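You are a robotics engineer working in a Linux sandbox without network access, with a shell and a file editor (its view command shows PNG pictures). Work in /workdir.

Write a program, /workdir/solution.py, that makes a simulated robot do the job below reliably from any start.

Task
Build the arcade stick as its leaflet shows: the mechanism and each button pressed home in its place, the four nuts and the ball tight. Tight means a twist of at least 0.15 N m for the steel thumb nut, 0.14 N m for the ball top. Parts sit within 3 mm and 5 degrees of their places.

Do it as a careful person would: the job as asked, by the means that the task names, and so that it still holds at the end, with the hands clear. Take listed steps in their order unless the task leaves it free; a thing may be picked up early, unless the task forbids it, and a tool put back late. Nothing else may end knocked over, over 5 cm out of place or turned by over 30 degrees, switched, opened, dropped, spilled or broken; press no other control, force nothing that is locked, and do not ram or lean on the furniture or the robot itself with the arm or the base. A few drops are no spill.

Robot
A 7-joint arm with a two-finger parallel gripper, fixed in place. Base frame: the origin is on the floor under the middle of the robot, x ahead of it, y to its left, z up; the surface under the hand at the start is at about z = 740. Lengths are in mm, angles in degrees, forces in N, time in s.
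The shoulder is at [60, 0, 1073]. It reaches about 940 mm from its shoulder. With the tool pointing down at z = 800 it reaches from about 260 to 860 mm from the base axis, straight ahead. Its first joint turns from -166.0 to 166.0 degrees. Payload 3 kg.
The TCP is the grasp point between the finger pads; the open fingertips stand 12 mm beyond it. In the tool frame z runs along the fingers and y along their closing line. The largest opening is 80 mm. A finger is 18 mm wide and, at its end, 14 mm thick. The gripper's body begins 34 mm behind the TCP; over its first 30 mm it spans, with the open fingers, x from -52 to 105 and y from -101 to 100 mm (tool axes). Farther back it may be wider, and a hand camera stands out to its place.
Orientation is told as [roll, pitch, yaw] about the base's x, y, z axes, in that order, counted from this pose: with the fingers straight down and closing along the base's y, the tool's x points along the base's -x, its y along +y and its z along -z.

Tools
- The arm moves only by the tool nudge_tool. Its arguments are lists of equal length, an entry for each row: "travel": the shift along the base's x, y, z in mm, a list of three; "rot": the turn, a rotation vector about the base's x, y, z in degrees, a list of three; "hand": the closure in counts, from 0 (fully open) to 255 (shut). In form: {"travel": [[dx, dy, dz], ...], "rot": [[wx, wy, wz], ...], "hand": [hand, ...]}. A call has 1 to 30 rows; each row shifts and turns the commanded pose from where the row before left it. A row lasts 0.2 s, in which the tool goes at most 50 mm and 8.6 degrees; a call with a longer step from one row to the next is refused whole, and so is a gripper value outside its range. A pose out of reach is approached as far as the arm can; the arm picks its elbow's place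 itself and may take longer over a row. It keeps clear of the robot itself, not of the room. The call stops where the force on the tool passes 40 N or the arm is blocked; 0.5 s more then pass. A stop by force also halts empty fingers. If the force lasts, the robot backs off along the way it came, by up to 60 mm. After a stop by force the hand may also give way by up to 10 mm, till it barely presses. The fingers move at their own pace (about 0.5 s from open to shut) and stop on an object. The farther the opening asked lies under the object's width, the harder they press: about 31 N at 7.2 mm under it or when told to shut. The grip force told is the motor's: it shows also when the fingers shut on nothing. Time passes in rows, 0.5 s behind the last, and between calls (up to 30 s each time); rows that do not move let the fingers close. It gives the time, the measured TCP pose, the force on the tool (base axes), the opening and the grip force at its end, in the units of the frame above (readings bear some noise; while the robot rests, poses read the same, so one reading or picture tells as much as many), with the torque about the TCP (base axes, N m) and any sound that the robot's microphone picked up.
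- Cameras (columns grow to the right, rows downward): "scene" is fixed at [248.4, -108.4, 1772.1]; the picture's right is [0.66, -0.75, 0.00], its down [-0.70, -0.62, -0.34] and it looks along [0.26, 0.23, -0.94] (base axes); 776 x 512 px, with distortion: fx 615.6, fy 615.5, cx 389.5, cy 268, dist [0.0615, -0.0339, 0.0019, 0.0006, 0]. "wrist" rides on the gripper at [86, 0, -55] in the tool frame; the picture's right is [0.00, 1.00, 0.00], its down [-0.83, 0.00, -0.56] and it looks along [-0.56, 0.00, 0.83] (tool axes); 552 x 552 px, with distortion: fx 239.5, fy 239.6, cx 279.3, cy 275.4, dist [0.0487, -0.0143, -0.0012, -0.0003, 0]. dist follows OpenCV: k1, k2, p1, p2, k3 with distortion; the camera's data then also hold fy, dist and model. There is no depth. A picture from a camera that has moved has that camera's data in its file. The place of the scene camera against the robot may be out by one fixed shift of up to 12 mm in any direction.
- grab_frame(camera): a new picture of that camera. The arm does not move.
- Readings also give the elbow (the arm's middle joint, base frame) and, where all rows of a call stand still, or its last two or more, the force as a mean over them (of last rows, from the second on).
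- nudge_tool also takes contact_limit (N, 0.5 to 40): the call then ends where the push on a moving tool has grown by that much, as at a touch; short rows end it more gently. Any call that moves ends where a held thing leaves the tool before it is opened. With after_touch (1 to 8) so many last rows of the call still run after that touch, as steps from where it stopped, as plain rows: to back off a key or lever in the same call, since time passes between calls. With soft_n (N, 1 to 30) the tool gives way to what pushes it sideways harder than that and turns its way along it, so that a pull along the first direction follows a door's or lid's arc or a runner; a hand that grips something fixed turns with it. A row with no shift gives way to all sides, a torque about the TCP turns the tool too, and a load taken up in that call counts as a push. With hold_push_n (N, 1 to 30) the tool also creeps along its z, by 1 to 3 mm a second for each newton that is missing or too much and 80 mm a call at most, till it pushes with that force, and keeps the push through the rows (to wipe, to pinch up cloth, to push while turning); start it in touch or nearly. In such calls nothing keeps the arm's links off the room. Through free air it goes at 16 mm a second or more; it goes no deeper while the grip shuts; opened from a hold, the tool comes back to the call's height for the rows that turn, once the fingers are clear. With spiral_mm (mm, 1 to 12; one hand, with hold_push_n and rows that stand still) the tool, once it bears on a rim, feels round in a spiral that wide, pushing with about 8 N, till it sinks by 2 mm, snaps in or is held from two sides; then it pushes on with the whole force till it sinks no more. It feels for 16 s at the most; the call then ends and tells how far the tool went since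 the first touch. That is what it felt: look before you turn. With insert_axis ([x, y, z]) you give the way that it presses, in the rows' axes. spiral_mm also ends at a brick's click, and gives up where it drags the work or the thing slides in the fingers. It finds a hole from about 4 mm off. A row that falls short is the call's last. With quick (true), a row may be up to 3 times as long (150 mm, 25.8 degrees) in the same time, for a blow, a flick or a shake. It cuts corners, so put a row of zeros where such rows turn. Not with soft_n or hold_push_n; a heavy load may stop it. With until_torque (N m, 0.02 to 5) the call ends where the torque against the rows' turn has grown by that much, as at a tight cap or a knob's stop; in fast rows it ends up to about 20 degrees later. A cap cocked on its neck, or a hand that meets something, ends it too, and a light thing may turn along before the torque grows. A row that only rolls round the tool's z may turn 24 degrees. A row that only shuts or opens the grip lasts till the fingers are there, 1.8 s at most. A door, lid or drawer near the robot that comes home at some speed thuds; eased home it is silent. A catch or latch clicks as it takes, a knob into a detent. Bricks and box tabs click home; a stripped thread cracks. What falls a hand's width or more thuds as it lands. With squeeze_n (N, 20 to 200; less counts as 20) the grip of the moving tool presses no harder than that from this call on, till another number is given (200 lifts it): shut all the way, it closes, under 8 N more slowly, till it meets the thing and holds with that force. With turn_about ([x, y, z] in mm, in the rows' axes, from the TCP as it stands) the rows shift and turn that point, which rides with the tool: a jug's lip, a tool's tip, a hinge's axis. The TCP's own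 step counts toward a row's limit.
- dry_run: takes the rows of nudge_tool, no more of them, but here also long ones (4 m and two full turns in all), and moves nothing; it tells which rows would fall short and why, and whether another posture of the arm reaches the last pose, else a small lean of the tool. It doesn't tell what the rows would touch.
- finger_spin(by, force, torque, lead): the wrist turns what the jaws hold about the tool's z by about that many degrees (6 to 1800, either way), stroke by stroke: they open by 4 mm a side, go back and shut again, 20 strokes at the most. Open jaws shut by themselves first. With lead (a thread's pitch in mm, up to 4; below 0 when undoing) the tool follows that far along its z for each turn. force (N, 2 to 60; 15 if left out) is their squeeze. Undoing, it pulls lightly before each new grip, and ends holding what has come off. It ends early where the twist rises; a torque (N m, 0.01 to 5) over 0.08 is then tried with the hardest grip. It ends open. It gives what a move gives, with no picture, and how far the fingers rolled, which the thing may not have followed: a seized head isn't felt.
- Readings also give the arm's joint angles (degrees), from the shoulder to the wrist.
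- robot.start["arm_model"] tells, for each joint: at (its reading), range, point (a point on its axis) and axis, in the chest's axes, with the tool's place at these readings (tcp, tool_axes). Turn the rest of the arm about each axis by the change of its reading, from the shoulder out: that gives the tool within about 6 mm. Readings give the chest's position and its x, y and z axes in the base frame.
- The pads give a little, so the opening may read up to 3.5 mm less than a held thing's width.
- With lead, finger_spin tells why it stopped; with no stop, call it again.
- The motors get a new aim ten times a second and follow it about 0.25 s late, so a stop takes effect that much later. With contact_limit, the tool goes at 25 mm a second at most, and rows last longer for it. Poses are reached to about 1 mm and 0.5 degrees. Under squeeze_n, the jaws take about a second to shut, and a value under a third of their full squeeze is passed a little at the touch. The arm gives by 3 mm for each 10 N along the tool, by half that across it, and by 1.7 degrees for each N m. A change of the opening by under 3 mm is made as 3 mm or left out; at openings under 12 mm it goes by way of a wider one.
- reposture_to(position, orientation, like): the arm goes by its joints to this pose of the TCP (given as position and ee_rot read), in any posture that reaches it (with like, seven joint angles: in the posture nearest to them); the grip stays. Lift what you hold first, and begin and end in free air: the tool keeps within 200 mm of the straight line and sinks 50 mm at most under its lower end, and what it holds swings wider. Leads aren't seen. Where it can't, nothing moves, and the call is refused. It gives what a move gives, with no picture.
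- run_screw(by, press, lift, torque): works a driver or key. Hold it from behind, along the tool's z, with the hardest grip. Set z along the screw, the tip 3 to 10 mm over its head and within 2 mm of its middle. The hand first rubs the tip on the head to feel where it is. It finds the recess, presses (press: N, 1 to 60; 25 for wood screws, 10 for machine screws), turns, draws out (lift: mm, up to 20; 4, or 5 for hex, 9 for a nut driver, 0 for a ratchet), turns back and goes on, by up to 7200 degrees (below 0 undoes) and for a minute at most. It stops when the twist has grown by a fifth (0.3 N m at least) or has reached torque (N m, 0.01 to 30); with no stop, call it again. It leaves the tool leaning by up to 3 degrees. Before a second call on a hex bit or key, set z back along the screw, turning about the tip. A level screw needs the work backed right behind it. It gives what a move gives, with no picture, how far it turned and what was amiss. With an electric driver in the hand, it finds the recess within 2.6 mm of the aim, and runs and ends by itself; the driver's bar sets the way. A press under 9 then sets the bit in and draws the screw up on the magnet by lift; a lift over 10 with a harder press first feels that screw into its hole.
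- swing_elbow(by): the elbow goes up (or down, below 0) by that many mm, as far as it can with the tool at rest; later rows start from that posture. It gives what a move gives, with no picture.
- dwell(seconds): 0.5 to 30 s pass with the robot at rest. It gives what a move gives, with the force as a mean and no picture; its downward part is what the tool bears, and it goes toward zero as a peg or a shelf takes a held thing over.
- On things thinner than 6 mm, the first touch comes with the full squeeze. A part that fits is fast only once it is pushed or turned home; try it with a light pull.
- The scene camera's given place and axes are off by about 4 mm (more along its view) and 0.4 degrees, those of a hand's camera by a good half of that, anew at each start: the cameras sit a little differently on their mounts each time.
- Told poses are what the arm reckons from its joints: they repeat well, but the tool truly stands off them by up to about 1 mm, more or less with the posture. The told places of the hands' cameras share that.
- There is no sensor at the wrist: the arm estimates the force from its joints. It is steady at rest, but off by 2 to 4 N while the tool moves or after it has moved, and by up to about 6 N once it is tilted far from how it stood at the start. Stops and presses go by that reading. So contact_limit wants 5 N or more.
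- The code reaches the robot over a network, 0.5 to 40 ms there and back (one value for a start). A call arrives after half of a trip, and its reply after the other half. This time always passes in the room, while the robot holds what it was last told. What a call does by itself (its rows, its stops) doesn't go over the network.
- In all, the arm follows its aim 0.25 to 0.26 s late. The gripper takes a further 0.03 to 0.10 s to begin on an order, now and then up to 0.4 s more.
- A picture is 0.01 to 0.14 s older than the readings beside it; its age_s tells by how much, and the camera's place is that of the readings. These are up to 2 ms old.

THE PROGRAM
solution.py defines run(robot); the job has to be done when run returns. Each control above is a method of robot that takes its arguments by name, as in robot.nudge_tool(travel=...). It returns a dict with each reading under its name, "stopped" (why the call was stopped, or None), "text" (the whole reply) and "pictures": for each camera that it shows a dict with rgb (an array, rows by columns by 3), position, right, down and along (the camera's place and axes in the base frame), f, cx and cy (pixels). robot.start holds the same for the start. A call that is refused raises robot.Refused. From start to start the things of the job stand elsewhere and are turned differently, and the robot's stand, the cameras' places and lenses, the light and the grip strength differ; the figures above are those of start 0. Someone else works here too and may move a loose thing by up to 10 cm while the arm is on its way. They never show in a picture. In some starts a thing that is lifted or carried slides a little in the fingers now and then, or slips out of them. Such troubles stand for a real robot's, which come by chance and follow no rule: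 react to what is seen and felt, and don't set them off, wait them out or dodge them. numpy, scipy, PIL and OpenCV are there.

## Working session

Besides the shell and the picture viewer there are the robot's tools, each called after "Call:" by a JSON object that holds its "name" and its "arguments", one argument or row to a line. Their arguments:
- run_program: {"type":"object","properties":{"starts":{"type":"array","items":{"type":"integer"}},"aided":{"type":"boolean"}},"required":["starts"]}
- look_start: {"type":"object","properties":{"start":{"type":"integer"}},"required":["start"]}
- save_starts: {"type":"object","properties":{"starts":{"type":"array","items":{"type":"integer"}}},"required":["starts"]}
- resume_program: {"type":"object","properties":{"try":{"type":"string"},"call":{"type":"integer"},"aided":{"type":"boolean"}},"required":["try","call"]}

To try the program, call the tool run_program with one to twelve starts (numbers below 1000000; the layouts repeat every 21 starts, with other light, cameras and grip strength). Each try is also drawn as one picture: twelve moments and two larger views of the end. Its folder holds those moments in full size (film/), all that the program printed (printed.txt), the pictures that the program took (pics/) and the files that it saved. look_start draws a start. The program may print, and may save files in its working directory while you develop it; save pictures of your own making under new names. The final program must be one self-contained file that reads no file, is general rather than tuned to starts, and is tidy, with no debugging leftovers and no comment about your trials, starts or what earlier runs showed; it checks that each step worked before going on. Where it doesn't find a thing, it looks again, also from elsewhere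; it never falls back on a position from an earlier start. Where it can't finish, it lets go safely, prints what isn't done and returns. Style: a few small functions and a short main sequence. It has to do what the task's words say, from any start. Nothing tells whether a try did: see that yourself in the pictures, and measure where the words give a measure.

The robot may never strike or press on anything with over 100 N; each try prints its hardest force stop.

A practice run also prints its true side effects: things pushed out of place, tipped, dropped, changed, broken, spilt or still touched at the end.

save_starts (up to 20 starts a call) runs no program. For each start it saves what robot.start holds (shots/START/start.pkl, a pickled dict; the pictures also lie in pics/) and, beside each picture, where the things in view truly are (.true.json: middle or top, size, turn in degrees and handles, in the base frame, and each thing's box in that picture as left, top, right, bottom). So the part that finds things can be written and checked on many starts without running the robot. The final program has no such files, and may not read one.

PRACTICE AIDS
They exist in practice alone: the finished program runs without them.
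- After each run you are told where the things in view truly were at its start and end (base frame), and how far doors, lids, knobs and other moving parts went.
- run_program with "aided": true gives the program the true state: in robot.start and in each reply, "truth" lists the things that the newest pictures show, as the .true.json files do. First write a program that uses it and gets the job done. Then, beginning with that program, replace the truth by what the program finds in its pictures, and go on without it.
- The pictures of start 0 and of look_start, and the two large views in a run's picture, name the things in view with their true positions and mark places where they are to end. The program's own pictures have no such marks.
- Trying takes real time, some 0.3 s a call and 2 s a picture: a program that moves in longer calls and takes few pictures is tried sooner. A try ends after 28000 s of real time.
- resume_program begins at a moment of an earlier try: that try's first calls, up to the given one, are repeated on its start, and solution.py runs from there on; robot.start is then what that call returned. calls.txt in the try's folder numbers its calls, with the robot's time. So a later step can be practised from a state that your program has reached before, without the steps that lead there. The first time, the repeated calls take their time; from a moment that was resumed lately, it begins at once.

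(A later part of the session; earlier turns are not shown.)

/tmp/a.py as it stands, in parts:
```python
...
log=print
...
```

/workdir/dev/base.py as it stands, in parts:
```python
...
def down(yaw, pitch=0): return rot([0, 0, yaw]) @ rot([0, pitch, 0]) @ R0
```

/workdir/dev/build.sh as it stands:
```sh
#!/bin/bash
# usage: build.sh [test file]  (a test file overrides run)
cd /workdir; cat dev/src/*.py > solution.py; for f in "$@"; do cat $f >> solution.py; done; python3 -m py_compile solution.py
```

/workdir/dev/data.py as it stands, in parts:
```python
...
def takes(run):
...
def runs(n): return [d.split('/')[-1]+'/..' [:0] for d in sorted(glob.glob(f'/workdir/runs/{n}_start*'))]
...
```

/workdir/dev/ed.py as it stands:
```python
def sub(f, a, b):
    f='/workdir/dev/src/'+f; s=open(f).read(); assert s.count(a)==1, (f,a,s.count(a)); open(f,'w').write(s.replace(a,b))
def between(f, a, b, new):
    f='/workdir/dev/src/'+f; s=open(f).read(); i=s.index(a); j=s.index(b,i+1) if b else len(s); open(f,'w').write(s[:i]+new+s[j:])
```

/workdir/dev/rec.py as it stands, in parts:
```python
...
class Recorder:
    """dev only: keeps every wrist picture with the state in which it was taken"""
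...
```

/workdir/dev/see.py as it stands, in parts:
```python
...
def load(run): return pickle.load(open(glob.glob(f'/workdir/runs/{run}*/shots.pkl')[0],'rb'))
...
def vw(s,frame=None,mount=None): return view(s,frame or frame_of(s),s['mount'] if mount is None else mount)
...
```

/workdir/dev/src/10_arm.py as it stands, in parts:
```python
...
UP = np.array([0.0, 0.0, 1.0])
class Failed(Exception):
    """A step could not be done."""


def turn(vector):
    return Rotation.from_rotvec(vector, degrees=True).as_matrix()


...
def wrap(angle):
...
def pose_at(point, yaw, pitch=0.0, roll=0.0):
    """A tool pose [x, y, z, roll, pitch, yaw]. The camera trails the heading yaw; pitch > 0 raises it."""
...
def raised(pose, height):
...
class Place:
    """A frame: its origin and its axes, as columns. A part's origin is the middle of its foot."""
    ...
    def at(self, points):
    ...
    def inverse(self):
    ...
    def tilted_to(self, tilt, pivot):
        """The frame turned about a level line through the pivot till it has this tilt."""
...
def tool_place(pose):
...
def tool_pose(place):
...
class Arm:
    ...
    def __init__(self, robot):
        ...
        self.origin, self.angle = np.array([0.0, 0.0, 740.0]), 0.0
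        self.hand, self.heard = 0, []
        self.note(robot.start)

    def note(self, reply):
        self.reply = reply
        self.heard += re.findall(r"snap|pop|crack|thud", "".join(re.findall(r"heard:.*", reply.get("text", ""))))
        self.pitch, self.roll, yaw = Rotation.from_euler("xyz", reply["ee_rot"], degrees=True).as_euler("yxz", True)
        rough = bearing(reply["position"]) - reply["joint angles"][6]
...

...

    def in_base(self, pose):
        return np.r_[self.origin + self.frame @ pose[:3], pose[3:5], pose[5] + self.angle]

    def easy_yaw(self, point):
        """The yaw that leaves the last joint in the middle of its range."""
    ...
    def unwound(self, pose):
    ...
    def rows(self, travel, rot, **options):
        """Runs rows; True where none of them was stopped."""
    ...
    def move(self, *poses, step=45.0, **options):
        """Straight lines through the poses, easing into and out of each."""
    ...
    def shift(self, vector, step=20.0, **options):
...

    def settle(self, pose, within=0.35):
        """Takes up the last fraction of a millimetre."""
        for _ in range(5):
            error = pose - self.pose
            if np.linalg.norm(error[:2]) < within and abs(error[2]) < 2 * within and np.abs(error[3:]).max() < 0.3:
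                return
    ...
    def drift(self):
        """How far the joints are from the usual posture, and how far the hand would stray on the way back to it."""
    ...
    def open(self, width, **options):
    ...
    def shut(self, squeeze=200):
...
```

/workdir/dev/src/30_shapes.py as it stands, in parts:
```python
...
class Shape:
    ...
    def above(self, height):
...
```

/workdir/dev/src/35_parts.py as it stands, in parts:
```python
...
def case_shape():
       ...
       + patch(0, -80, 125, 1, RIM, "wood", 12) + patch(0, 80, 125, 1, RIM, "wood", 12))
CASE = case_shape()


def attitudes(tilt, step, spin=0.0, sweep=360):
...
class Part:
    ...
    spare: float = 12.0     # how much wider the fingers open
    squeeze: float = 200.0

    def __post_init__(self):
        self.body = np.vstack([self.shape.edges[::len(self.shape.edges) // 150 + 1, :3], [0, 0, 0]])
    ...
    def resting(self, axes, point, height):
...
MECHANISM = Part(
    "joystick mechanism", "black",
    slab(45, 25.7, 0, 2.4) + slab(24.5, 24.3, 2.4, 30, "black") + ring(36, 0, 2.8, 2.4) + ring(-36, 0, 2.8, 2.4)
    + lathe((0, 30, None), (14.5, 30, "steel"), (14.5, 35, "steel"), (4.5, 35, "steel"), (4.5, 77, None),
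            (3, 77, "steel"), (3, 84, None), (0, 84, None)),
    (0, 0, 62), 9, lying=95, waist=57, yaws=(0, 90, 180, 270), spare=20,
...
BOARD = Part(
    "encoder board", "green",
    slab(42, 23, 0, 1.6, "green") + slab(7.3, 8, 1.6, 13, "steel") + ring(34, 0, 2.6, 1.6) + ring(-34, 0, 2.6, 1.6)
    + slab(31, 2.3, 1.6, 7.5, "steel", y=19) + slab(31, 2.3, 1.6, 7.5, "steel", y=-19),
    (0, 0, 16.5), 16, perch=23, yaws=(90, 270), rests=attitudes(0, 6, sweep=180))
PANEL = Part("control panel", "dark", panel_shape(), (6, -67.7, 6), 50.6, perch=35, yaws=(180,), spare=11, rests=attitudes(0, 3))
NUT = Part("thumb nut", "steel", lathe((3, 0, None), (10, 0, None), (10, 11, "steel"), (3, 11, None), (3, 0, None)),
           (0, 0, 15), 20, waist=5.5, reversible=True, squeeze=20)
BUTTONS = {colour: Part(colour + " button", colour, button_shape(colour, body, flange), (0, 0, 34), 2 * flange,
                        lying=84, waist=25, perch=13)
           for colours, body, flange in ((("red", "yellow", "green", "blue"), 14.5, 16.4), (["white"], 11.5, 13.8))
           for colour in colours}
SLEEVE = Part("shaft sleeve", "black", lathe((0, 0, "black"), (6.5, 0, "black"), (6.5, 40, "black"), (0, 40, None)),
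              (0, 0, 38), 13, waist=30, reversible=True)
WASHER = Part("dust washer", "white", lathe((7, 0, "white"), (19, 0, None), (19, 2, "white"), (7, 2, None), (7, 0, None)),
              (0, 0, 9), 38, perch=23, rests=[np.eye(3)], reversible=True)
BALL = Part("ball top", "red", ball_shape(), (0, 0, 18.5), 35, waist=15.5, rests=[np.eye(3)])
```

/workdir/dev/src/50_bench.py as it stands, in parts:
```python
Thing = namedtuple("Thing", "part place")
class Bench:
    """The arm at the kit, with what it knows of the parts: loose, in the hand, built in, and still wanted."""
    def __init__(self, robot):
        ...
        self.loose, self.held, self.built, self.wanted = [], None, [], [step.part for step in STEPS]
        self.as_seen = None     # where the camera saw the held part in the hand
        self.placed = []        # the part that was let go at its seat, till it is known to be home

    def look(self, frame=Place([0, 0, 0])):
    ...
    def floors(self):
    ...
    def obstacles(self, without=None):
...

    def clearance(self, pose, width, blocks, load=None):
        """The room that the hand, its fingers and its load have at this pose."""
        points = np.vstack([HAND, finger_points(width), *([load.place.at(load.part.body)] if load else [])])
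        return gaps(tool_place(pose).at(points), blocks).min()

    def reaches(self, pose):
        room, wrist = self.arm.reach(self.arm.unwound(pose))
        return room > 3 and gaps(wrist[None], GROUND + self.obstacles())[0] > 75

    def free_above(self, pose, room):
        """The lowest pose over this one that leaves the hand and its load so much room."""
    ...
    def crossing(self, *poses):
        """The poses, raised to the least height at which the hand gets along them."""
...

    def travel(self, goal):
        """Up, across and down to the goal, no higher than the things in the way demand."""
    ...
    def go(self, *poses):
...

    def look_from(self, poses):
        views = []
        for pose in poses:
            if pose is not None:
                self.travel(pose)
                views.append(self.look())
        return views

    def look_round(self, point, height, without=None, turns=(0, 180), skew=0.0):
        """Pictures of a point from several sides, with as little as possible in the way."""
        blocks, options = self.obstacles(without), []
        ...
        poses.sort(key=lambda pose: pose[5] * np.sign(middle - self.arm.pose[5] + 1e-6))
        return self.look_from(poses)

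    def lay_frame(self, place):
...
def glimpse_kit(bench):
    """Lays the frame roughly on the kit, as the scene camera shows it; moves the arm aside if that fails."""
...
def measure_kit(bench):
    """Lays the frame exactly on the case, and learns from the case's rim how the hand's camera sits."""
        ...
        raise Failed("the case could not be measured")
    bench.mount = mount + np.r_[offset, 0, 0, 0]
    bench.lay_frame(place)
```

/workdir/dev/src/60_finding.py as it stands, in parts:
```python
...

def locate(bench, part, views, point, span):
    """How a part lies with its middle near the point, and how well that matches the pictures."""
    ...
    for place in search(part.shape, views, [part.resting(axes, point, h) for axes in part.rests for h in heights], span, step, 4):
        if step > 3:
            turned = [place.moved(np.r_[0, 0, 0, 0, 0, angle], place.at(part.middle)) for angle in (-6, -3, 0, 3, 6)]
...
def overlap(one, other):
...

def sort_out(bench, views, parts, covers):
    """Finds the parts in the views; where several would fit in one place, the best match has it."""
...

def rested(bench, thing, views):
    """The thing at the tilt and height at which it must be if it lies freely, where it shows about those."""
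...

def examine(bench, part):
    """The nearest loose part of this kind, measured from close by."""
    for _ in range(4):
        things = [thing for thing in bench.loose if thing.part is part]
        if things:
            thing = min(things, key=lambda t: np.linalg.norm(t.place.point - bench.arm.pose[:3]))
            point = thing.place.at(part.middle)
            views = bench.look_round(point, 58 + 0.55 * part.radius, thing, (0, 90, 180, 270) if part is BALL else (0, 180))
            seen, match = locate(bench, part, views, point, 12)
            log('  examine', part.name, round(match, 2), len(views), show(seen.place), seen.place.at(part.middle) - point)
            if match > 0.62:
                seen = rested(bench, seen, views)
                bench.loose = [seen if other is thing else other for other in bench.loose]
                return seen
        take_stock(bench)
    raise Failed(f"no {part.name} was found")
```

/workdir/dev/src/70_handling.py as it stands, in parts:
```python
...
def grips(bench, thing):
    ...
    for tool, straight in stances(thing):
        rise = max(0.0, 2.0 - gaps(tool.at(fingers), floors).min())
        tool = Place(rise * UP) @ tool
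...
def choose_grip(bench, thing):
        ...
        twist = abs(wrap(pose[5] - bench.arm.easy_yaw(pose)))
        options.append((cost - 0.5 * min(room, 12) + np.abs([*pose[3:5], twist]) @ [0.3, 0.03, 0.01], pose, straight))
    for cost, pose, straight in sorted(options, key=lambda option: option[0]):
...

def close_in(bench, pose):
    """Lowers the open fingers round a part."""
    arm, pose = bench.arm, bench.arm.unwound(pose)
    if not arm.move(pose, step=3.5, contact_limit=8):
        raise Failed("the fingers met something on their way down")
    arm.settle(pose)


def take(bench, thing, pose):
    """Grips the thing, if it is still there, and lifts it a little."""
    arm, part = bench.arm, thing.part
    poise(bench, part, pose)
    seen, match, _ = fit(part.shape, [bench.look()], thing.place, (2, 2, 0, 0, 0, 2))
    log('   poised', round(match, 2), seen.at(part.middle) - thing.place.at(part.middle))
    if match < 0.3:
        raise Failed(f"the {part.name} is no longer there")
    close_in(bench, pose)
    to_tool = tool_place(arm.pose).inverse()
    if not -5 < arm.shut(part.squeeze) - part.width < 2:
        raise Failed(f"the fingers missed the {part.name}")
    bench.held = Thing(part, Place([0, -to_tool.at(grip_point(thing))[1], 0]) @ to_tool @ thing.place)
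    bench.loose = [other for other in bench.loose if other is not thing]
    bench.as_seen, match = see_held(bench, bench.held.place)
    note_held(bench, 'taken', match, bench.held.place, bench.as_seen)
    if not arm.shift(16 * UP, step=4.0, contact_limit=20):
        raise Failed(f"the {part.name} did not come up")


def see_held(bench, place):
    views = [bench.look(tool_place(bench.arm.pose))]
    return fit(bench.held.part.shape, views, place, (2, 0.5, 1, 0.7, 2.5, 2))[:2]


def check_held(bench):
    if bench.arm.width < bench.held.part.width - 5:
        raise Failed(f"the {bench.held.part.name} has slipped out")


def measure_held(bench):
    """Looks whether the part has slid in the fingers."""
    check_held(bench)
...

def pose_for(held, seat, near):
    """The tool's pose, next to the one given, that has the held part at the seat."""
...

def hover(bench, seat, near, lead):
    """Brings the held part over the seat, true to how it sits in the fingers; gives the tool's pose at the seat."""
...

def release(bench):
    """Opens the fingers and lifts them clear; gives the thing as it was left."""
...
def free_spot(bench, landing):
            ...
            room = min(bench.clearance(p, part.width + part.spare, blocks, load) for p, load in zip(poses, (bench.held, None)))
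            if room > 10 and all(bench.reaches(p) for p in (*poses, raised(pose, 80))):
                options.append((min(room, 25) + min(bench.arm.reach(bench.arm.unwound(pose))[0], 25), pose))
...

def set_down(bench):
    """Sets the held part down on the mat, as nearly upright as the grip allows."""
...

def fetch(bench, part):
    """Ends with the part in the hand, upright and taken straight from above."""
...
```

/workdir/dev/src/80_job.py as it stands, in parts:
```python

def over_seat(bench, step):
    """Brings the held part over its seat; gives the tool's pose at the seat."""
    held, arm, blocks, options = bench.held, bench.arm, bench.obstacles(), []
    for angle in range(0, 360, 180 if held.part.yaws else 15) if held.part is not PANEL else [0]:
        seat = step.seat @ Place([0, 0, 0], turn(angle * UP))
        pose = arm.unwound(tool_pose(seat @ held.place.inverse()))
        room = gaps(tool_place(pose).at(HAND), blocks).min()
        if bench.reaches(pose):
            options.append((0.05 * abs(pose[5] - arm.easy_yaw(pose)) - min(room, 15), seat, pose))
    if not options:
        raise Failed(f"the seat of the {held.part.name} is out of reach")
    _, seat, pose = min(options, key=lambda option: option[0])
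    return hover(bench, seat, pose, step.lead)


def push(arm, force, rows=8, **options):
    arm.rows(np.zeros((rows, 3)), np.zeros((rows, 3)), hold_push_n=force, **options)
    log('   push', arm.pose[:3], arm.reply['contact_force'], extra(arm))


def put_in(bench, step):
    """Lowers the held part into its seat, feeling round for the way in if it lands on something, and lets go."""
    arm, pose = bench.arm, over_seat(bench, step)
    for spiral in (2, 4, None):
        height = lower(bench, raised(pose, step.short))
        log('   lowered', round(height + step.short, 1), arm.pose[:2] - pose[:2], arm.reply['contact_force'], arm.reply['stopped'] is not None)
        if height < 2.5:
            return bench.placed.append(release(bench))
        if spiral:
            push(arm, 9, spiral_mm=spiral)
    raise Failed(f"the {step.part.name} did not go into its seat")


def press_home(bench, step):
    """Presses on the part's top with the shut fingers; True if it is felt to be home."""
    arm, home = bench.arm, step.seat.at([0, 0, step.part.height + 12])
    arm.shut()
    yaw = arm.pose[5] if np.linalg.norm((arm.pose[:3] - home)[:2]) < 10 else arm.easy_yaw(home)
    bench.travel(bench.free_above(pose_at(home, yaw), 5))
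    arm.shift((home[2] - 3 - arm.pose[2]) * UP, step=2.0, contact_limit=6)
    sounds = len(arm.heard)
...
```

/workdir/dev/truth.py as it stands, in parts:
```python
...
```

```bash
cd /workdir; cp -r dev/src dev/src_v1; python3 - <<'E'
exec(open('dev/ed.py').read())
# ---- arm
sub('10_arm.py','''    """A step could not be done."""
''','''    """A step could not be done."""


class OutOfReach(Failed):
    """The arm fell short of a pose."""
''')
sub('10_arm.py','''        self.hand, self.heard = 0, []
''','''        self.hand, self.clip = 0, None      # the closure asked for, and the last sound of a clip: snap or pop
''')
sub('10_arm.py','''        self.heard += re.findall(r"snap|pop|crack|thud", "".join(re.findall(r"heard:.*", reply.get("text", ""))))
''','''        self.clip = [self.clip, *re.findall(r"snap|pop", "".join(re.findall(r"heard:.*", reply.get("text", ""))))][-1]
''')
sub('10_arm.py','''    def in_base(self, pose):''','''    def is_at(self, pose):
        return np.linalg.norm((self.pose - pose)[:3]) < 2.5 and np.abs(self.pose - pose)[3:].max() < 2

    def in_base(self, pose):''')
sub('10_arm.py','''    def settle(self, pose, within=0.35):
        """Takes up the last fraction of a millimetre."""
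        for _ in range(5):''','''    def settle(self, pose, within=0.4):
        """Takes up the last fraction of a millimetre."""
        for _ in range(4):''')
sub('10_arm.py','''np.abs(error[3:]).max() < 0.3:''','''np.abs(error[3:]).max() < 0.4:''')
# ---- parts
sub('35_parts.py','''CASE = case_shape()
''','''CASE = case_shape()
STUD = lathe((0, 0, None), (3, 0, "steel"), (3, 6.5, "steel"), (0, 6.5, None))
''')
sub('35_parts.py','''    squeeze: float = 200.0
''','''    squeeze: float = 200.0
    sure: float = 0.66      # the match from which a close look counts as having found it
''')
sub('35_parts.py','waist=5.5, reversible=True, squeeze=20)','waist=5.5, reversible=True, squeeze=20, sure=0.84)')
sub('35_parts.py','waist=30, reversible=True)','waist=30, reversible=True, sure=0.78)')
# ---- bench
sub('50_bench.py','''        self.as_seen = None     # where the camera saw the held part in the hand
        self.placed = []        # the part that was let go at its seat, till it is known to be home
''','''        self.taken_from = None  # where the held part lay
        self.placed = []        # the part that was let go at its seat, till it is known to be home
        self.shunned = []       # the poses at which something went wrong
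''')
between('50_bench.py','    def clearance(','    def reaches(','''    def clearance(self, pose, width, blocks, load=None):
        """The room that the hand, its fingers and its load have at this pose, even if the load swings down."""
        tool = tool_place(pose)
        places = [tool @ load.place, (tool @ load.place).tilted_to(0, tool.point)] if load else []
        return gaps(np.vstack([tool.at(HAND), tool.at(finger_points(width)), *[p.at(load.part.body) for p in places]]), blocks).min()

    def mishaps_near(self, pose):
        return sum(np.linalg.norm((pose - other)[:2]) < 25 and np.abs(wrap(pose - other)[3:]).max() < 20 for other in self.shunned)

''')
between('50_bench.py','    def travel(','    def go(','''    def turn_towards(self, goal):
        """Takes the hand, upright, over the goal if it reaches there; swivels it to the goal's yaw and the usual posture."""
        arm, start = self.arm, self.arm.pose
        spot = next((pose[:3] for pose in (goal, start) if self.reaches(pose_at(pose[:3] + 60 * UP, arm.easy_yaw(pose)))), None)
        if spot is None:
            return
        before, after = (pose_at(spot, pose[5] + arm.easy_yaw(spot) - arm.easy_yaw(pose)) for pose in (start, goal))
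        swivel = abs(after[5] - before[5]) > 50
        above_start, before, after = self.crossing(start, before if swivel else after, after)
        self.go(above_start, before)
        angle, stray = arm.drift()
        if swivel or angle > 12:
            if stray > 3:
                self.go(self.free_above(arm.pose, 10 + 1.5 * stray))
            arm.swivel(raised(after, arm.pose[2] - after[2]))

    def travel(self, goal):
        """Up, across and down to the goal, no higher than the things in the way demand."""
        arm, goal = self.arm, self.arm.unwound(goal)
        if np.linalg.norm((goal - arm.pose)[:2]) > 40 or np.abs(goal - arm.pose)[3:].max() > 20:
            self.turn_towards(goal)
        self.go(*self.crossing(arm.pose, goal), goal)
        if not arm.is_at(goal):
            arm.settle(goal)
        if not arm.is_at(goal):
            self.shunned.append(goal)
            raise OutOfReach("a pose was out of reach")

''')
between('50_bench.py','    def look_from(','    def look_round(','''    def look_from(self, poses):
        views = []
        for pose in poses:
            if pose is not None:
                with suppress(OutOfReach):
                    self.travel(pose)
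                views.append(self.look())
        return views

''')
sub('50_bench.py','''        return self.look_from(poses)
''','''        if not poses:
            raise OutOfReach("there is no place from which to look")
        return self.look_from(poses)
''')
sub('50_bench.py','''    bench.mount = mount + np.r_[offset, 0, 0, 0]
    bench.lay_frame(place)
''','''    bench.mount = mount + np.r_[offset, 0, 0, 0]
    bench.lay_frame(place)


def follow_case(bench, shape, place):
    """Shifts the frame after the case, which creeps as it is worked on, by a look at something fixed to it."""
    radius = np.hypot(*shape.edges[:, :2].T).max()
    views = bench.look_round(place.at(UP * shape.edges[:, 2].mean()), 45 + 0.6 * radius)
    seen, match, _ = fit(shape, views, search(shape, views, [place], 5, 0.7)[0], (1.5, 1.5, 1, 0, 0, 0.7 * (radius > 50)))
    log('  follow', round(match, 2), seen.point - place.point, round(wrap(seen.yaw - place.yaw), 2))
    if match > 0.6:
        bench.lay_frame(seen @ place.inverse())
''')
# ---- finding
between('60_finding.py','def locate(','        if step > 3:','''def locate(bench, part, views, point, span, guesses=()):
    """How a part lies with its middle near the point, and how well that matches the pictures."""
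    places = [part.resting(axes, point, height) for axes in part.rests for height in supports(bench, part, point)]
    step, fits = max(2.0, span / 7), []
    for place in search(part.shape, views, [*places, *guesses], span, step, 4):
''')
between('60_finding.py','def sort_out(','def rested(','''def sort_out(bench, views, parts, covers, leads):
    """Finds the parts in the views, following up so many false leads; where several would fit in one place, the best match has it."""
    missing, found = Counter(parts), []
    for part in missing:
        alike = sum(number for other, number in missing.items() if other.colour == part.colour)
        alike += sum(thing.part.colour == part.colour for thing in bench.built)
        for point in islice(blobs(bench, views, part, covers), alike + leads):
            found.append(locate(bench, part, showing(bench, views, point), point, 8 + 0.45 * part.radius))
    things, taken = [], [thing for thing in bench.built if not thing.part.yaws]
    for thing, match in sorted(found, key=lambda result: -result[1]):
        FOUND.append((thing, match))
        if match > 0.64 and missing[thing.part] and not any(overlap(thing, other) for other in things + taken):
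            missing[thing.part] -= 1
            things.append(thing)
    return things


def stock_in(bench, views, closely):
    """The wanted parts in the views. Unless it is looking closely, it passes over the open case and the loose panel."""
    panels = sort_out(bench, views, [part for part in bench.wanted if part is PANEL], [block(0, 0, 130, 85, RIM)], 3)
    covers = [block(0, 0, 130, 85, RIM), *[PANEL.blocks(thing.place)[0] for thing in panels]] if PANEL in bench.wanted else []
    others = [part for part in bench.wanted if part is not PANEL]
    return panels + sort_out(bench, views, others, [] if closely else covers, 12 if closely else 3)


def take_stock(bench, closely=False):
    """Looks the table over for all parts that are still wanted; from more sides, and closer, if some don't show."""
    views = [view for x, y in ((-290, -50), (0, -30), (330, 0)) for view in bench.look_round(np.array([x, y, 80.0]), 150)]
    bench.loose = stock_in(bench, views, False)
    log('stock', len(bench.loose), 'missing', [p.name for p in Counter(bench.wanted) - Counter(t.part for t in bench.loose)])
    if closely or len(bench.loose) < len(bench.wanted):
        for x, y in ((430, -110), (400, 110), (140, 70), (-140, 70), (-380, 80), (-380, -130), (-120, -130), (150, -130)):
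            with suppress(OutOfReach):
                views += bench.look_round(np.array([x, y, 50.0]), 130, skew=40)
        bench.loose = stock_in(bench, views, True)
        log('stock2', len(bench.loose), 'missing', [p.name for p in Counter(bench.wanted) - Counter(t.part for t in bench.loose)])


''')
between('60_finding.py','def examine(',None,'''def examine(bench, part):
    """The nearest loose part of this kind, measured from close by."""
    for attempt in range(4):
        things = [thing for thing in bench.loose if thing.part is part]
        if things:
            thing = min(things, key=lambda t: np.linalg.norm(t.place.point - bench.arm.pose[:3]))
            point, turns = thing.place.at(part.middle), (0, 90, 180, 270) if part is BALL else (0, 180)
            views = bench.look_round(point, 58 + 0.55 * part.radius, thing, turns, skew=15 * attempt)
            seen, match = locate(bench, part, views, point, 12, [thing.place])
            log('  examine', part.name, round(match, 2), len(views), show(seen.place), seen.place.at(part.middle) - point)
            if match > part.sure - 0.04 * attempt:
                seen = rested(bench, seen, views)
                bench.loose = [seen if other is thing else other for other in bench.loose]
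                return seen
        if attempt < 3:
            take_stock(bench, closely=attempt > 0)
    raise Failed(f"no {part.name} was found")
''')
# ---- handling
sub('70_handling.py','''        rise = max(0.0, 2.0 - gaps(tool.at(fingers), floors).min())''','''        rise = max(0.0, min(2.0, part.height - 2) - gaps(tool.at(fingers), floors).min())''')
sub('70_handling.py','''        options.append((cost - 0.5 * min(room, 12) + np.abs([*pose[3:5], twist]) @ [0.3, 0.03, 0.01], pose, straight))''',
'''        cost += 12 * bench.mishaps_near(pose) - 0.5 * min(room, 12) + np.abs([*pose[3:5], twist]) @ [0.3, 0.03, 0.01]
        options.append((cost, pose, straight))''')
between('70_handling.py','def close_in(','def pose_for(','''def close_in(bench, pose):
    """Lowers the open fingers round a part."""
    arm = bench.arm
    pose = np.r_[pose[:5], arm.pose[5] + wrap(pose[5] - arm.pose[5])]
    if arm.move(pose, step=3.5, contact_limit=8):
        arm.settle(pose)
    if not arm.is_at(pose):
        bench.shunned.append(pose)
        raise Failed("the fingers did not get round the part")


def take(bench, thing, pose):
    """Grips the thing, if it is still there, and lifts it a little."""
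    arm, part = bench.arm, thing.part
    poise(bench, part, pose)
    views = showing(bench, [bench.look()], thing.place.at(part.middle) - 0.25 * part.height * UP)
    match = fit(part.shape, views, thing.place, (2, 2, 0, 0, 0, 2))[1]
    log('   poised', round(match, 2), len(views))
    if views and match < 0.3:
        bench.shunned.append(pose)
        raise Failed(f"the {part.name} is no longer there")
    close_in(bench, pose)
    to_tool = tool_place(arm.pose).inverse()
    if not -5 < arm.shut(part.squeeze) - part.width < 2:
        bench.shunned.append(pose)
        raise Failed(f"the fingers missed the {part.name}")
    bench.held = Thing(part, Place([0, -to_tool.at(grip_point(thing))[1], 0]) @ to_tool @ thing.place)
    bench.loose, bench.taken_from = [other for other in bench.loose if other is not thing], thing.place
    if not arm.shift(16 * UP, step=4.0, contact_limit=15):
        bench.loose.append(release(bench))
        raise Failed(f"the {part.name} did not come up")


def still_held(bench):
    return bench.held is not None and bench.arm.width > bench.held.part.width - 5


def check_held(bench):
    if not still_held(bench):
        raise Failed(f"the {bench.held.part.name} has slipped out")


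def has_slid(bench):
    """Looks whether the part has slid or swung in the fingers, and notes where it sits now if so."""
    check_held(bench)
    (part, place), views = bench.held, [bench.look(tool_place(bench.arm.pose))]
    unmoved = fit(part.shape, views, place, (0.5, 0.3, 0.5, 0.3, 1, 1), (1.2, 1.0))[1]
    swing = 120 if part is MECHANISM else 18
    swung = [Place([0, 0, 0], turn([0, angle, 0])) @ place for angle in range(-swing, swing + 1, 6)]
    fits = [fit(part.shape, views, guess, (1.5, 0.5, 1.5, 1, 3, 2), (2.0, 1.2, 1.0))
            for guess in [place, *search(part.shape, views, swung, 12, 1.5, 3, plane=(0, 2))]]
    fits = [(seen, match, np.linalg.norm(seen.at(part.body) - place.at(part.body), axis=1).mean()) for seen, match, _ in fits]
    seen, match, way = max(fits, key=lambda result: result[1] - 0.008 * min(result[2], 12))
    slid = way > 2.5 and match > unmoved + 0.15
    note_held(bench, f'held {unmoved:.2f} {"SLID" * int(slid)}', match, place, seen)
    if slid:
        bench.held = Thing(part, seen)
    return slid


''')
between('70_handling.py','def hover(','def release(','''def lower(bench, pose, beyond):
    """Goes down till the load touches, but no farther than so much beyond the pose; gives the height over the pose."""
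    arm = bench.arm
    arm.shift((pose[2] - beyond - arm.pose[2]) * UP, step=1.5, contact_limit=6)
    check_held(bench)
    return arm.pose[2] - pose[2]


''')
sub('70_handling.py','''            if room > 10 and all(''','''            if room > 10 and not bench.mishaps_near(pose) and all(''')
between('70_handling.py','def set_down(','def fetch(','''def resting_pose(bench):
    """The pose that has the held part on the mat, as nearly upright as the grip allows; else, back where it lay."""
    for _, _, landing in landings(bench.held) if bench.held.part.waist else []:
        pose = free_spot(bench, landing)
        if pose is not None:
            return pose
    return pose_for(bench.held, bench.taken_from, bench.arm.pose)


def set_down(bench):
    arm = bench.arm
    for _ in range(3):
        pose = resting_pose(bench)
        log('   set down', round((tool_place(pose) @ bench.held.place).tilt), pose)
        bench.travel(bench.free_above(pose, 15))
        if not has_slid(bench):
            break
    pose = np.r_[arm.pose[:2], pose[2], arm.pose[3:]]
    height = lower(bench, pose, min(15, bench.clearance(pose, arm.width, bench.floors()) - 1))
    log('   touch', round(height, 1))
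    if height > 12:
        bench.shunned.append(pose)
        raise Failed("something lies where the part was to be set down")
    bench.loose.append(release(bench))


''')
open('dev/src/80_job.py','w').write('''

def over_seat(bench, step):
    """Brings the held part over its seat, true to how it sits in the fingers; gives the tool's pose at the seat."""
    held, arm, blocks, options = bench.held, bench.arm, bench.obstacles(), []
    for angle in range(0, 360, 180 if held.part.yaws else 15) if held.part is not PANEL else [0]:
        seat = step.seat @ Place([0, 0, 0], turn(angle * UP))
        pose = arm.unwound(tool_pose(seat @ held.place.inverse()))
        room = min(15, gaps(tool_place(pose).at(HAND), blocks).min())
        if bench.reaches(pose):
            options.append((0.05 * abs(pose[5] - arm.easy_yaw(pose)) + 12 * bench.mishaps_near(pose) - room, seat, pose))
    if not options:
        raise OutOfReach(f"the seat of the {held.part.name} is out of reach")
    _, seat, pose = min(options, key=lambda option: option[0])
    bench.travel(raised(pose_for(held, seat, pose), step.lead))
    if has_slid(bench) and held.part.waist:
        raise Failed(f"the {held.part.name} has slid in the fingers")
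    pose = pose_for(bench.held, seat, arm.pose)
    arm.settle(raised(pose, step.lead), 0.3)
    return pose


def push(arm, force, **options):
    arm.rows(np.zeros((8, 3)), np.zeros((8, 3)), hold_push_n=force, **options)
    log('   push', arm.pose[:3], arm.reply['contact_force'], extra(arm))


def put_in(bench, step):
    """Lowers the held part into its seat, feeling round for the way in if it lands on something, and lets go."""
    arm, pose = bench.arm, over_seat(bench, step)
    for spiral in (2, 4, None):
        height = lower(bench, pose, 3.5 - step.short)
        log('   lowered', round(height, 1), arm.pose[:2] - pose[:2], arm.reply['contact_force'], arm.reply['stopped'] is not None)
        if height < step.short:
            bench.placed = [Thing(step.part, Place(height * UP) @ step.seat)]
            release(bench)
            return
        if spiral:
            push(arm, 9, spiral_mm=spiral)
    bench.shunned.append(pose)
    raise Failed(f"the {step.part.name} did not go into its seat")


def press_home(bench, step):
    """Presses on the part's top with the shut fingers, till it is heard and felt to be home."""
    arm, home = bench.arm, step.seat.at([0, 0, step.part.height + 12])
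    arm.shut()
    yaw = arm.pose[5] if np.linalg.norm((arm.pose[:3] - home)[:2]) < 10 else arm.easy_yaw(home)
    bench.travel(bench.free_above(pose_at(home, yaw), 5))
    arm.clip = None
    arm.shift((home[2] - 3 - arm.pose[2]) * UP, step=2.0, contact_limit=6)
    for force in (22, 30):
        if arm.clip != "snap":
            push(arm, force)
    height = arm.pose[2] - home[2]
    arm.shift(24 * UP, step=6.0)
    if abs(height) > (2.5 if arm.clip == "snap" else 0.9):
        raise Failed(f"the {step.part.name} did not go home")


def spin(bench, part, point, **options):
    """One spell of turning with the fingers round the point; tells why it ended."""
    arm = bench.arm
    arm.settle(pose_at(point, arm.pose[5]))
    reason = arm.note(bench.robot.finger_spin(**options))["stopped"] or ""
    log('   spin', options['by'], arm.pose[:3], extra(arm))
    arm.open(part.width + part.spare, squeeze_n=200)
    if "nothing" in reason or arm.clip == "pop":
        raise Failed(f"the {part.name} did not stay on its thread")
    return reason


def screw_tight(bench, step):
    """Runs the part down its thread till the twist rises twice in a row, then tightens it with the hardest grip."""
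    arm, part = bench.arm, step.part
    grip = np.r_[bench.placed[0].place.point[:2], step.seat.at(part.grip)[2]]
    pose = pose_at(grip + 3 * UP, arm.pose[5] if np.linalg.norm((arm.pose[:3] - grip)[:2]) < 10 else arm.easy_yaw(grip))
    poise(bench, part, pose)
    close_in(bench, pose)
    for _ in range(6):
        if all("rose" in spin(bench, part, pose[:3], by=by, force=15, torque=0.15, lead=1.0) for by in (1800, 400)):
            reason = spin(bench, part, grip, by=120, force=60, torque=0.3)
            if not reason or "rose" in reason:
                arm.shift((part.height - part.grip[2] + 22) * UP, step=6.0)
                return
    raise Failed(f"the {part.name} did not get tight")


# lead: the height over its seat from which a part is lowered; short: how far over it the fingers may let go;
# mark: the shape and place of something on the case, by which to take aim first.
Step = namedtuple("Step", "part seat lead short fasten mark", defaults=[None, None])
MECHANISM_SEAT, PANEL_SEAT = Place([*STICK, FLOOR - 0.8], turn(90 * UP)), Place([0, 0, RIM])
STEPS = [Step(MECHANISM, MECHANISM_SEAT, 24, 3.2, press_home),
         Step(BOARD, Place([48, 0, 24.5]), 20, 2.2),
         Step(PANEL, PANEL_SEAT, 50, 2.2),
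         *[Step(NUT, Place([x, y, TOP]), 18, 7.5, screw_tight, (STUD, Place([x, y, TOP]))) for x, y in STUDS],
         *[Step(BUTTONS[colour], Place([x, y, TOP - 25]), 36, 15.5, press_home, None if i else (PANEL.shape, PANEL_SEAT))
           for i, (colour, x, y) in enumerate(BUTTON_HOLES)],
         Step(SLEEVE, Place([*STICK, 55]), 58, 2.2, None, (MECHANISM.shape.above(52), MECHANISM_SEAT)),
         Step(WASHER, Place([*STICK, TOP]), 46, 7.5),
         Step(BALL, Place([*STICK, 96.5]), 18, 6.5, screw_tight)]


def at_seat(bench, step):
    """The part as it shows at its seat, or None."""
    part, seat = step.part, step.seat
    shape = part.shape if PANEL in bench.wanted else part.shape.above(TOP - seat.point[2])
    views = bench.look_round(seat.at(part.middle), 70 + part.radius / 2 + part.height / 2, skew=10 * len(bench.shunned) % 60)
    fits = [fit(shape, views, Place(rise * UP) @ seat, (2, 2, 3, 3, 3, 3)) for rise in np.arange(0, step.short + 6, 4)]
    place, match, _ = max(fits, key=lambda result: result[1] - 0.005 * (result[0].point - seat.point)[2])
    log('  at seat', round(match, 2), place.point - seat.point, round(place.tilt, 1), round(wrap(place.yaw - seat.yaw), 1))
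    return Thing(part, place) if match > 0.55 else None


def sits(thing, step, rise=3.0):
    """Whether the thing stands straight in its seat, or no more than so far over it."""
    if thing is None:
        return False
    offset = thing.place.at(step.part.middle) - step.seat.at(step.part.middle)
    return np.linalg.norm(offset[:2]) < 2.8 and offset[2] < rise and thing.place.tilt < 5


def free_hand(bench):
    """Backs off, and sets down what the hand still holds."""
    arm = bench.arm
    if not still_held(bench):
        bench.held = None
        arm.open(arm.width + 6, squeeze_n=200)
    if not arm.shift(25 * UP, step=4.0, contact_limit=15) and bench.held:
        bench.placed = [release(bench)]
    if bench.held:
        set_down(bench)


def keep_clipped(bench):
    """Presses the stick down again if the mechanism was heard to pop out of its clips."""
    if bench.arm.clip == "pop":
        with suppress(Failed):
            press_home(bench, STEPS[-1] if any(thing.part is BALL for thing in bench.placed) else STEPS[0])


def recover(bench, step):
    """After a mishap: frees the hand, and finds out where the part has got to."""
    free_hand(bench)
    keep_clipped(bench)
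    if bench.placed:
        thing = at_seat(bench, step)
        bench.placed = [thing] if sits(thing, step, step.short + 3 if step.fasten else 3) else []
        bench.loose += [thing] if thing and not bench.placed else []
    if len(bench.loose + bench.placed) < len(bench.wanted):
        take_stock(bench)


def build_in(bench, step):
    """Fetches a part, puts it in and fastens it; tries again till it is felt and seen to be home."""
    for attempt in range(7):
        try:
            if attempt:
                recover(bench, step)
            if not bench.placed:
                if step.mark:
                    follow_case(bench, *step.mark)
                fetch(bench, step.part)
                put_in(bench, step)
            if step.fasten:
                step.fasten(bench, step)
            keep_clipped(bench)
            if sits(at_seat(bench, step), step):
                bench.built, bench.placed = bench.built + [Thing(step.part, step.seat)], []
                return bench.wanted.remove(step.part)
            log('  NOT HOME')
        except (Failed, bench.robot.Refused) as trouble:
            log('  TROUBLE', trouble, bench.arm.pose, extra(bench.arm), bench.arm.width)
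            print(f"Trouble with the {step.part.name}: {trouble}.")
    raise Failed(f"the {step.part.name} could not be built in")


def run(robot):
    bench = Bench(robot)
    try:
        glimpse_kit(bench)
        measure_kit(bench)
        take_stock(bench)
        for step in STEPS:
            build_in(bench, step)
    except (Failed, robot.Refused) as trouble:
        print(f"Stopped: {trouble}. Not done: {', '.join(part.name for part in bench.wanted)}.")
    else:
        print("The arcade stick is built.")
    with suppress(Failed, robot.Refused):
        free_hand(bench)
''')
E
cat > dev/t.py <<'E'
def run(robot):
    import time, traceback
    robot = Recorder(robot); bench = robot.bench = Bench(robot); t0 = time.time(); k = -1
    try:
        robot.tag = 'kit'; glimpse_kit(bench); measure_kit(bench)
        log('kit', bench.arm.origin, round(bench.arm.angle, 2), np.round(bench.mount, 2).tolist())
        robot.tag = 'survey'; take_stock(bench)
        for k, step in enumerate(STEPS[:LAST]):
            log('step', k, step.part.name, 'call', robot.n, 't', bench.arm.reply['t'], 'wall', time.strftime('%H:%M:%S'), 'cpu', round(time.process_time())); robot.tag = f'{k}'
            build_in(bench, step)
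        log('DONE', robot.n, bench.arm.reply['t'], bench.arm.clip)
        free_hand(bench)
    except Exception as e:
        log('FAILED', traceback.format_exc(), bench.arm.pose, extra(bench.arm)); print('FAILED', k, e)
LAST = 18
E
dev/build.sh dev/rec.py dev/t.py; python3 -m pyflakes solution.py 2>&1 | head; cat /tmp/a.py | head -40
```

```text
python3.13: No module named pyflakes
exec(open('/workdir/dev/see.py').read())
log=print
for r in sys.argv[1:]:
    S=shots(r); T=pickle.load(open(f'/workdir/runs/{r}/truth.pkl','rb')); b=bench_at(int(r.split('start')[1]))
    views=[vw(s) for s in S if s['tag']=='survey']; FOUND.clear(); t0=time.time()
    things=stock_in(b,views); out={}
    for th,m in FOUND:
        c=th.place.at([0,0,th.part.height/2]); t,p=min(T,key=lambda tp:np.linalg.norm(tp[1]-c)); d=np.linalg.norm(p-c)
        out.setdefault(th.part.name,[]).append('*'*any(th is x for x in things)+f"{m:.2f}:"+(f"{t['name'].split()[-1][:4]}{d:.1f}" if d<20 else f"({c[0]:.0f},{c[1]:.0f})"))
    for k,v in out.items(): print(k,*v[:6])
    print('time',time.time()-t0)
    p=[p for t,p in T if 'ball' in t['name']][0]; V=[vw(s) for s in S if 'ball' in s['tag']]
    th,m=locate(b,BALL,V,p,8); print(show(turned_ball(V,th.place)),m)
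```

```bash
cd /workdir; python3 - <<'E'
exec(open('dev/ed.py').read())
sub('50_bench.py','''        spot = next((pose[:3] for pose in (goal, start) if self.reaches(pose_at(pose[:3] + 60 * UP, arm.easy_yaw(pose)))), None)
        if spot is None:
            return
''','''        spot = next((pose[:3] for pose in (goal, start) if np.abs(pose[3:5]).max() < 5
                     or self.reaches(pose_at(pose[:3] + 60 * UP, arm.easy_yaw(pose)))), None)
        if spot is None:
            return
''')
sub('80_job.py','def at_seat(bench, step):','def at_seat(bench, step, skew=0):')
sub('80_job.py','skew=10 * len(bench.shunned) % 60)','skew=skew)')
sub('80_job.py','''        thing = at_seat(bench, step)
        bench.placed = [thing] if''','''        thing = at_seat(bench, step, skew=45)
        bench.placed = [thing] if''')
sub('80_job.py','if len(bench.loose + bench.placed) < len(bench.wanted):','if not bench.placed and len(bench.loose) < len(bench.wanted):')
E
cat > /tmp/s.py <<'E'
exec(open('/workdir/dev/see.py').read()); exec(open('/workdir/dev/data.py').read())
for run in runs('025'):
    out=[]
    for t in takes(run):
        k=int(t['taken']['tag']); step=STEPS[k]
        if k<3 or not t['after'] or t['after'][0]['tag']!=t['taken']['tag'] or np.linalg.norm(t['after'][0]['pose'][:2]-step.seat.point[:2])>5: continue
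        if k not in (3,7,13,15,16,17): continue
        views=[vw(s) for s in t['after']]; part,seat=step.part,step.seat; shape=part.shape.above(TOP-seat.point[2])
        fits = [fit(shape, views, Place(rise * UP) @ seat, (2, 2, 3, 3, 3, 3)) for rise in np.arange(0, step.short + 6, 4)]
        place, match, _ = max(fits, key=lambda result: result[1] - 0.005 * (result[0].point - seat.point)[2])
        out.append(f"{k}: {match:.2f} {np.round(place.at(part.middle)-seat.at(part.middle),1)} T{place.tilt:.1f}")
    print(run,' | '.join(out))
E
python3 /tmp/s.py
```

```text
025_start11 
025_start16 3: 0.96 [ 0.1 -0.2  0.4] T0.3
025_start19 3: 0.95 [-0.7 -0.7 -0.9] T0.7 | 7: 0.91 [ 0.1 -1.3  0.7] T1.1 | 13: 0.91 [ 0.4 -1.   0. ] T0.8 | 15: 0.69 [-1.  -1.  -0.9] T1.0 | 16: 0.80 [ 0.1 -1.   0.6] T0.3 | 17: 0.97 [ 0.2 -0.9  2.7] T0.1
025_start20 3: 0.96 [ 0.2 -0.9  0.3] T0.8 | 7: 0.91 [-0.6 -1.7  0.7] T0.4 | 13: 0.91 [-0.5 -1.1  0.8] T0.7 | 15: 0.67 [-0.1  0.1 -2.6] T0.1
025_start3 3: 0.96 [ 0.4 -2.2  0. ] T0.7
025_start4 3: 0.97 [ 0.3 -1.   0.6] T0.6 | 13: 0.92 [ 0.  -1.   0.9] T0.9 | 15: 0.68 [ 0.8 -2.1  1.1] T1.6
025_start5 
025_start6 3: 0.97 [0.3 0.1 0.6] T0.0 | 7: 0.90 [-0.1 -1.   0.6] T0.3
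```

```bash
cd /workdir; dev/build.sh dev/rec.py dev/t.py
```

```text
(no output)
```

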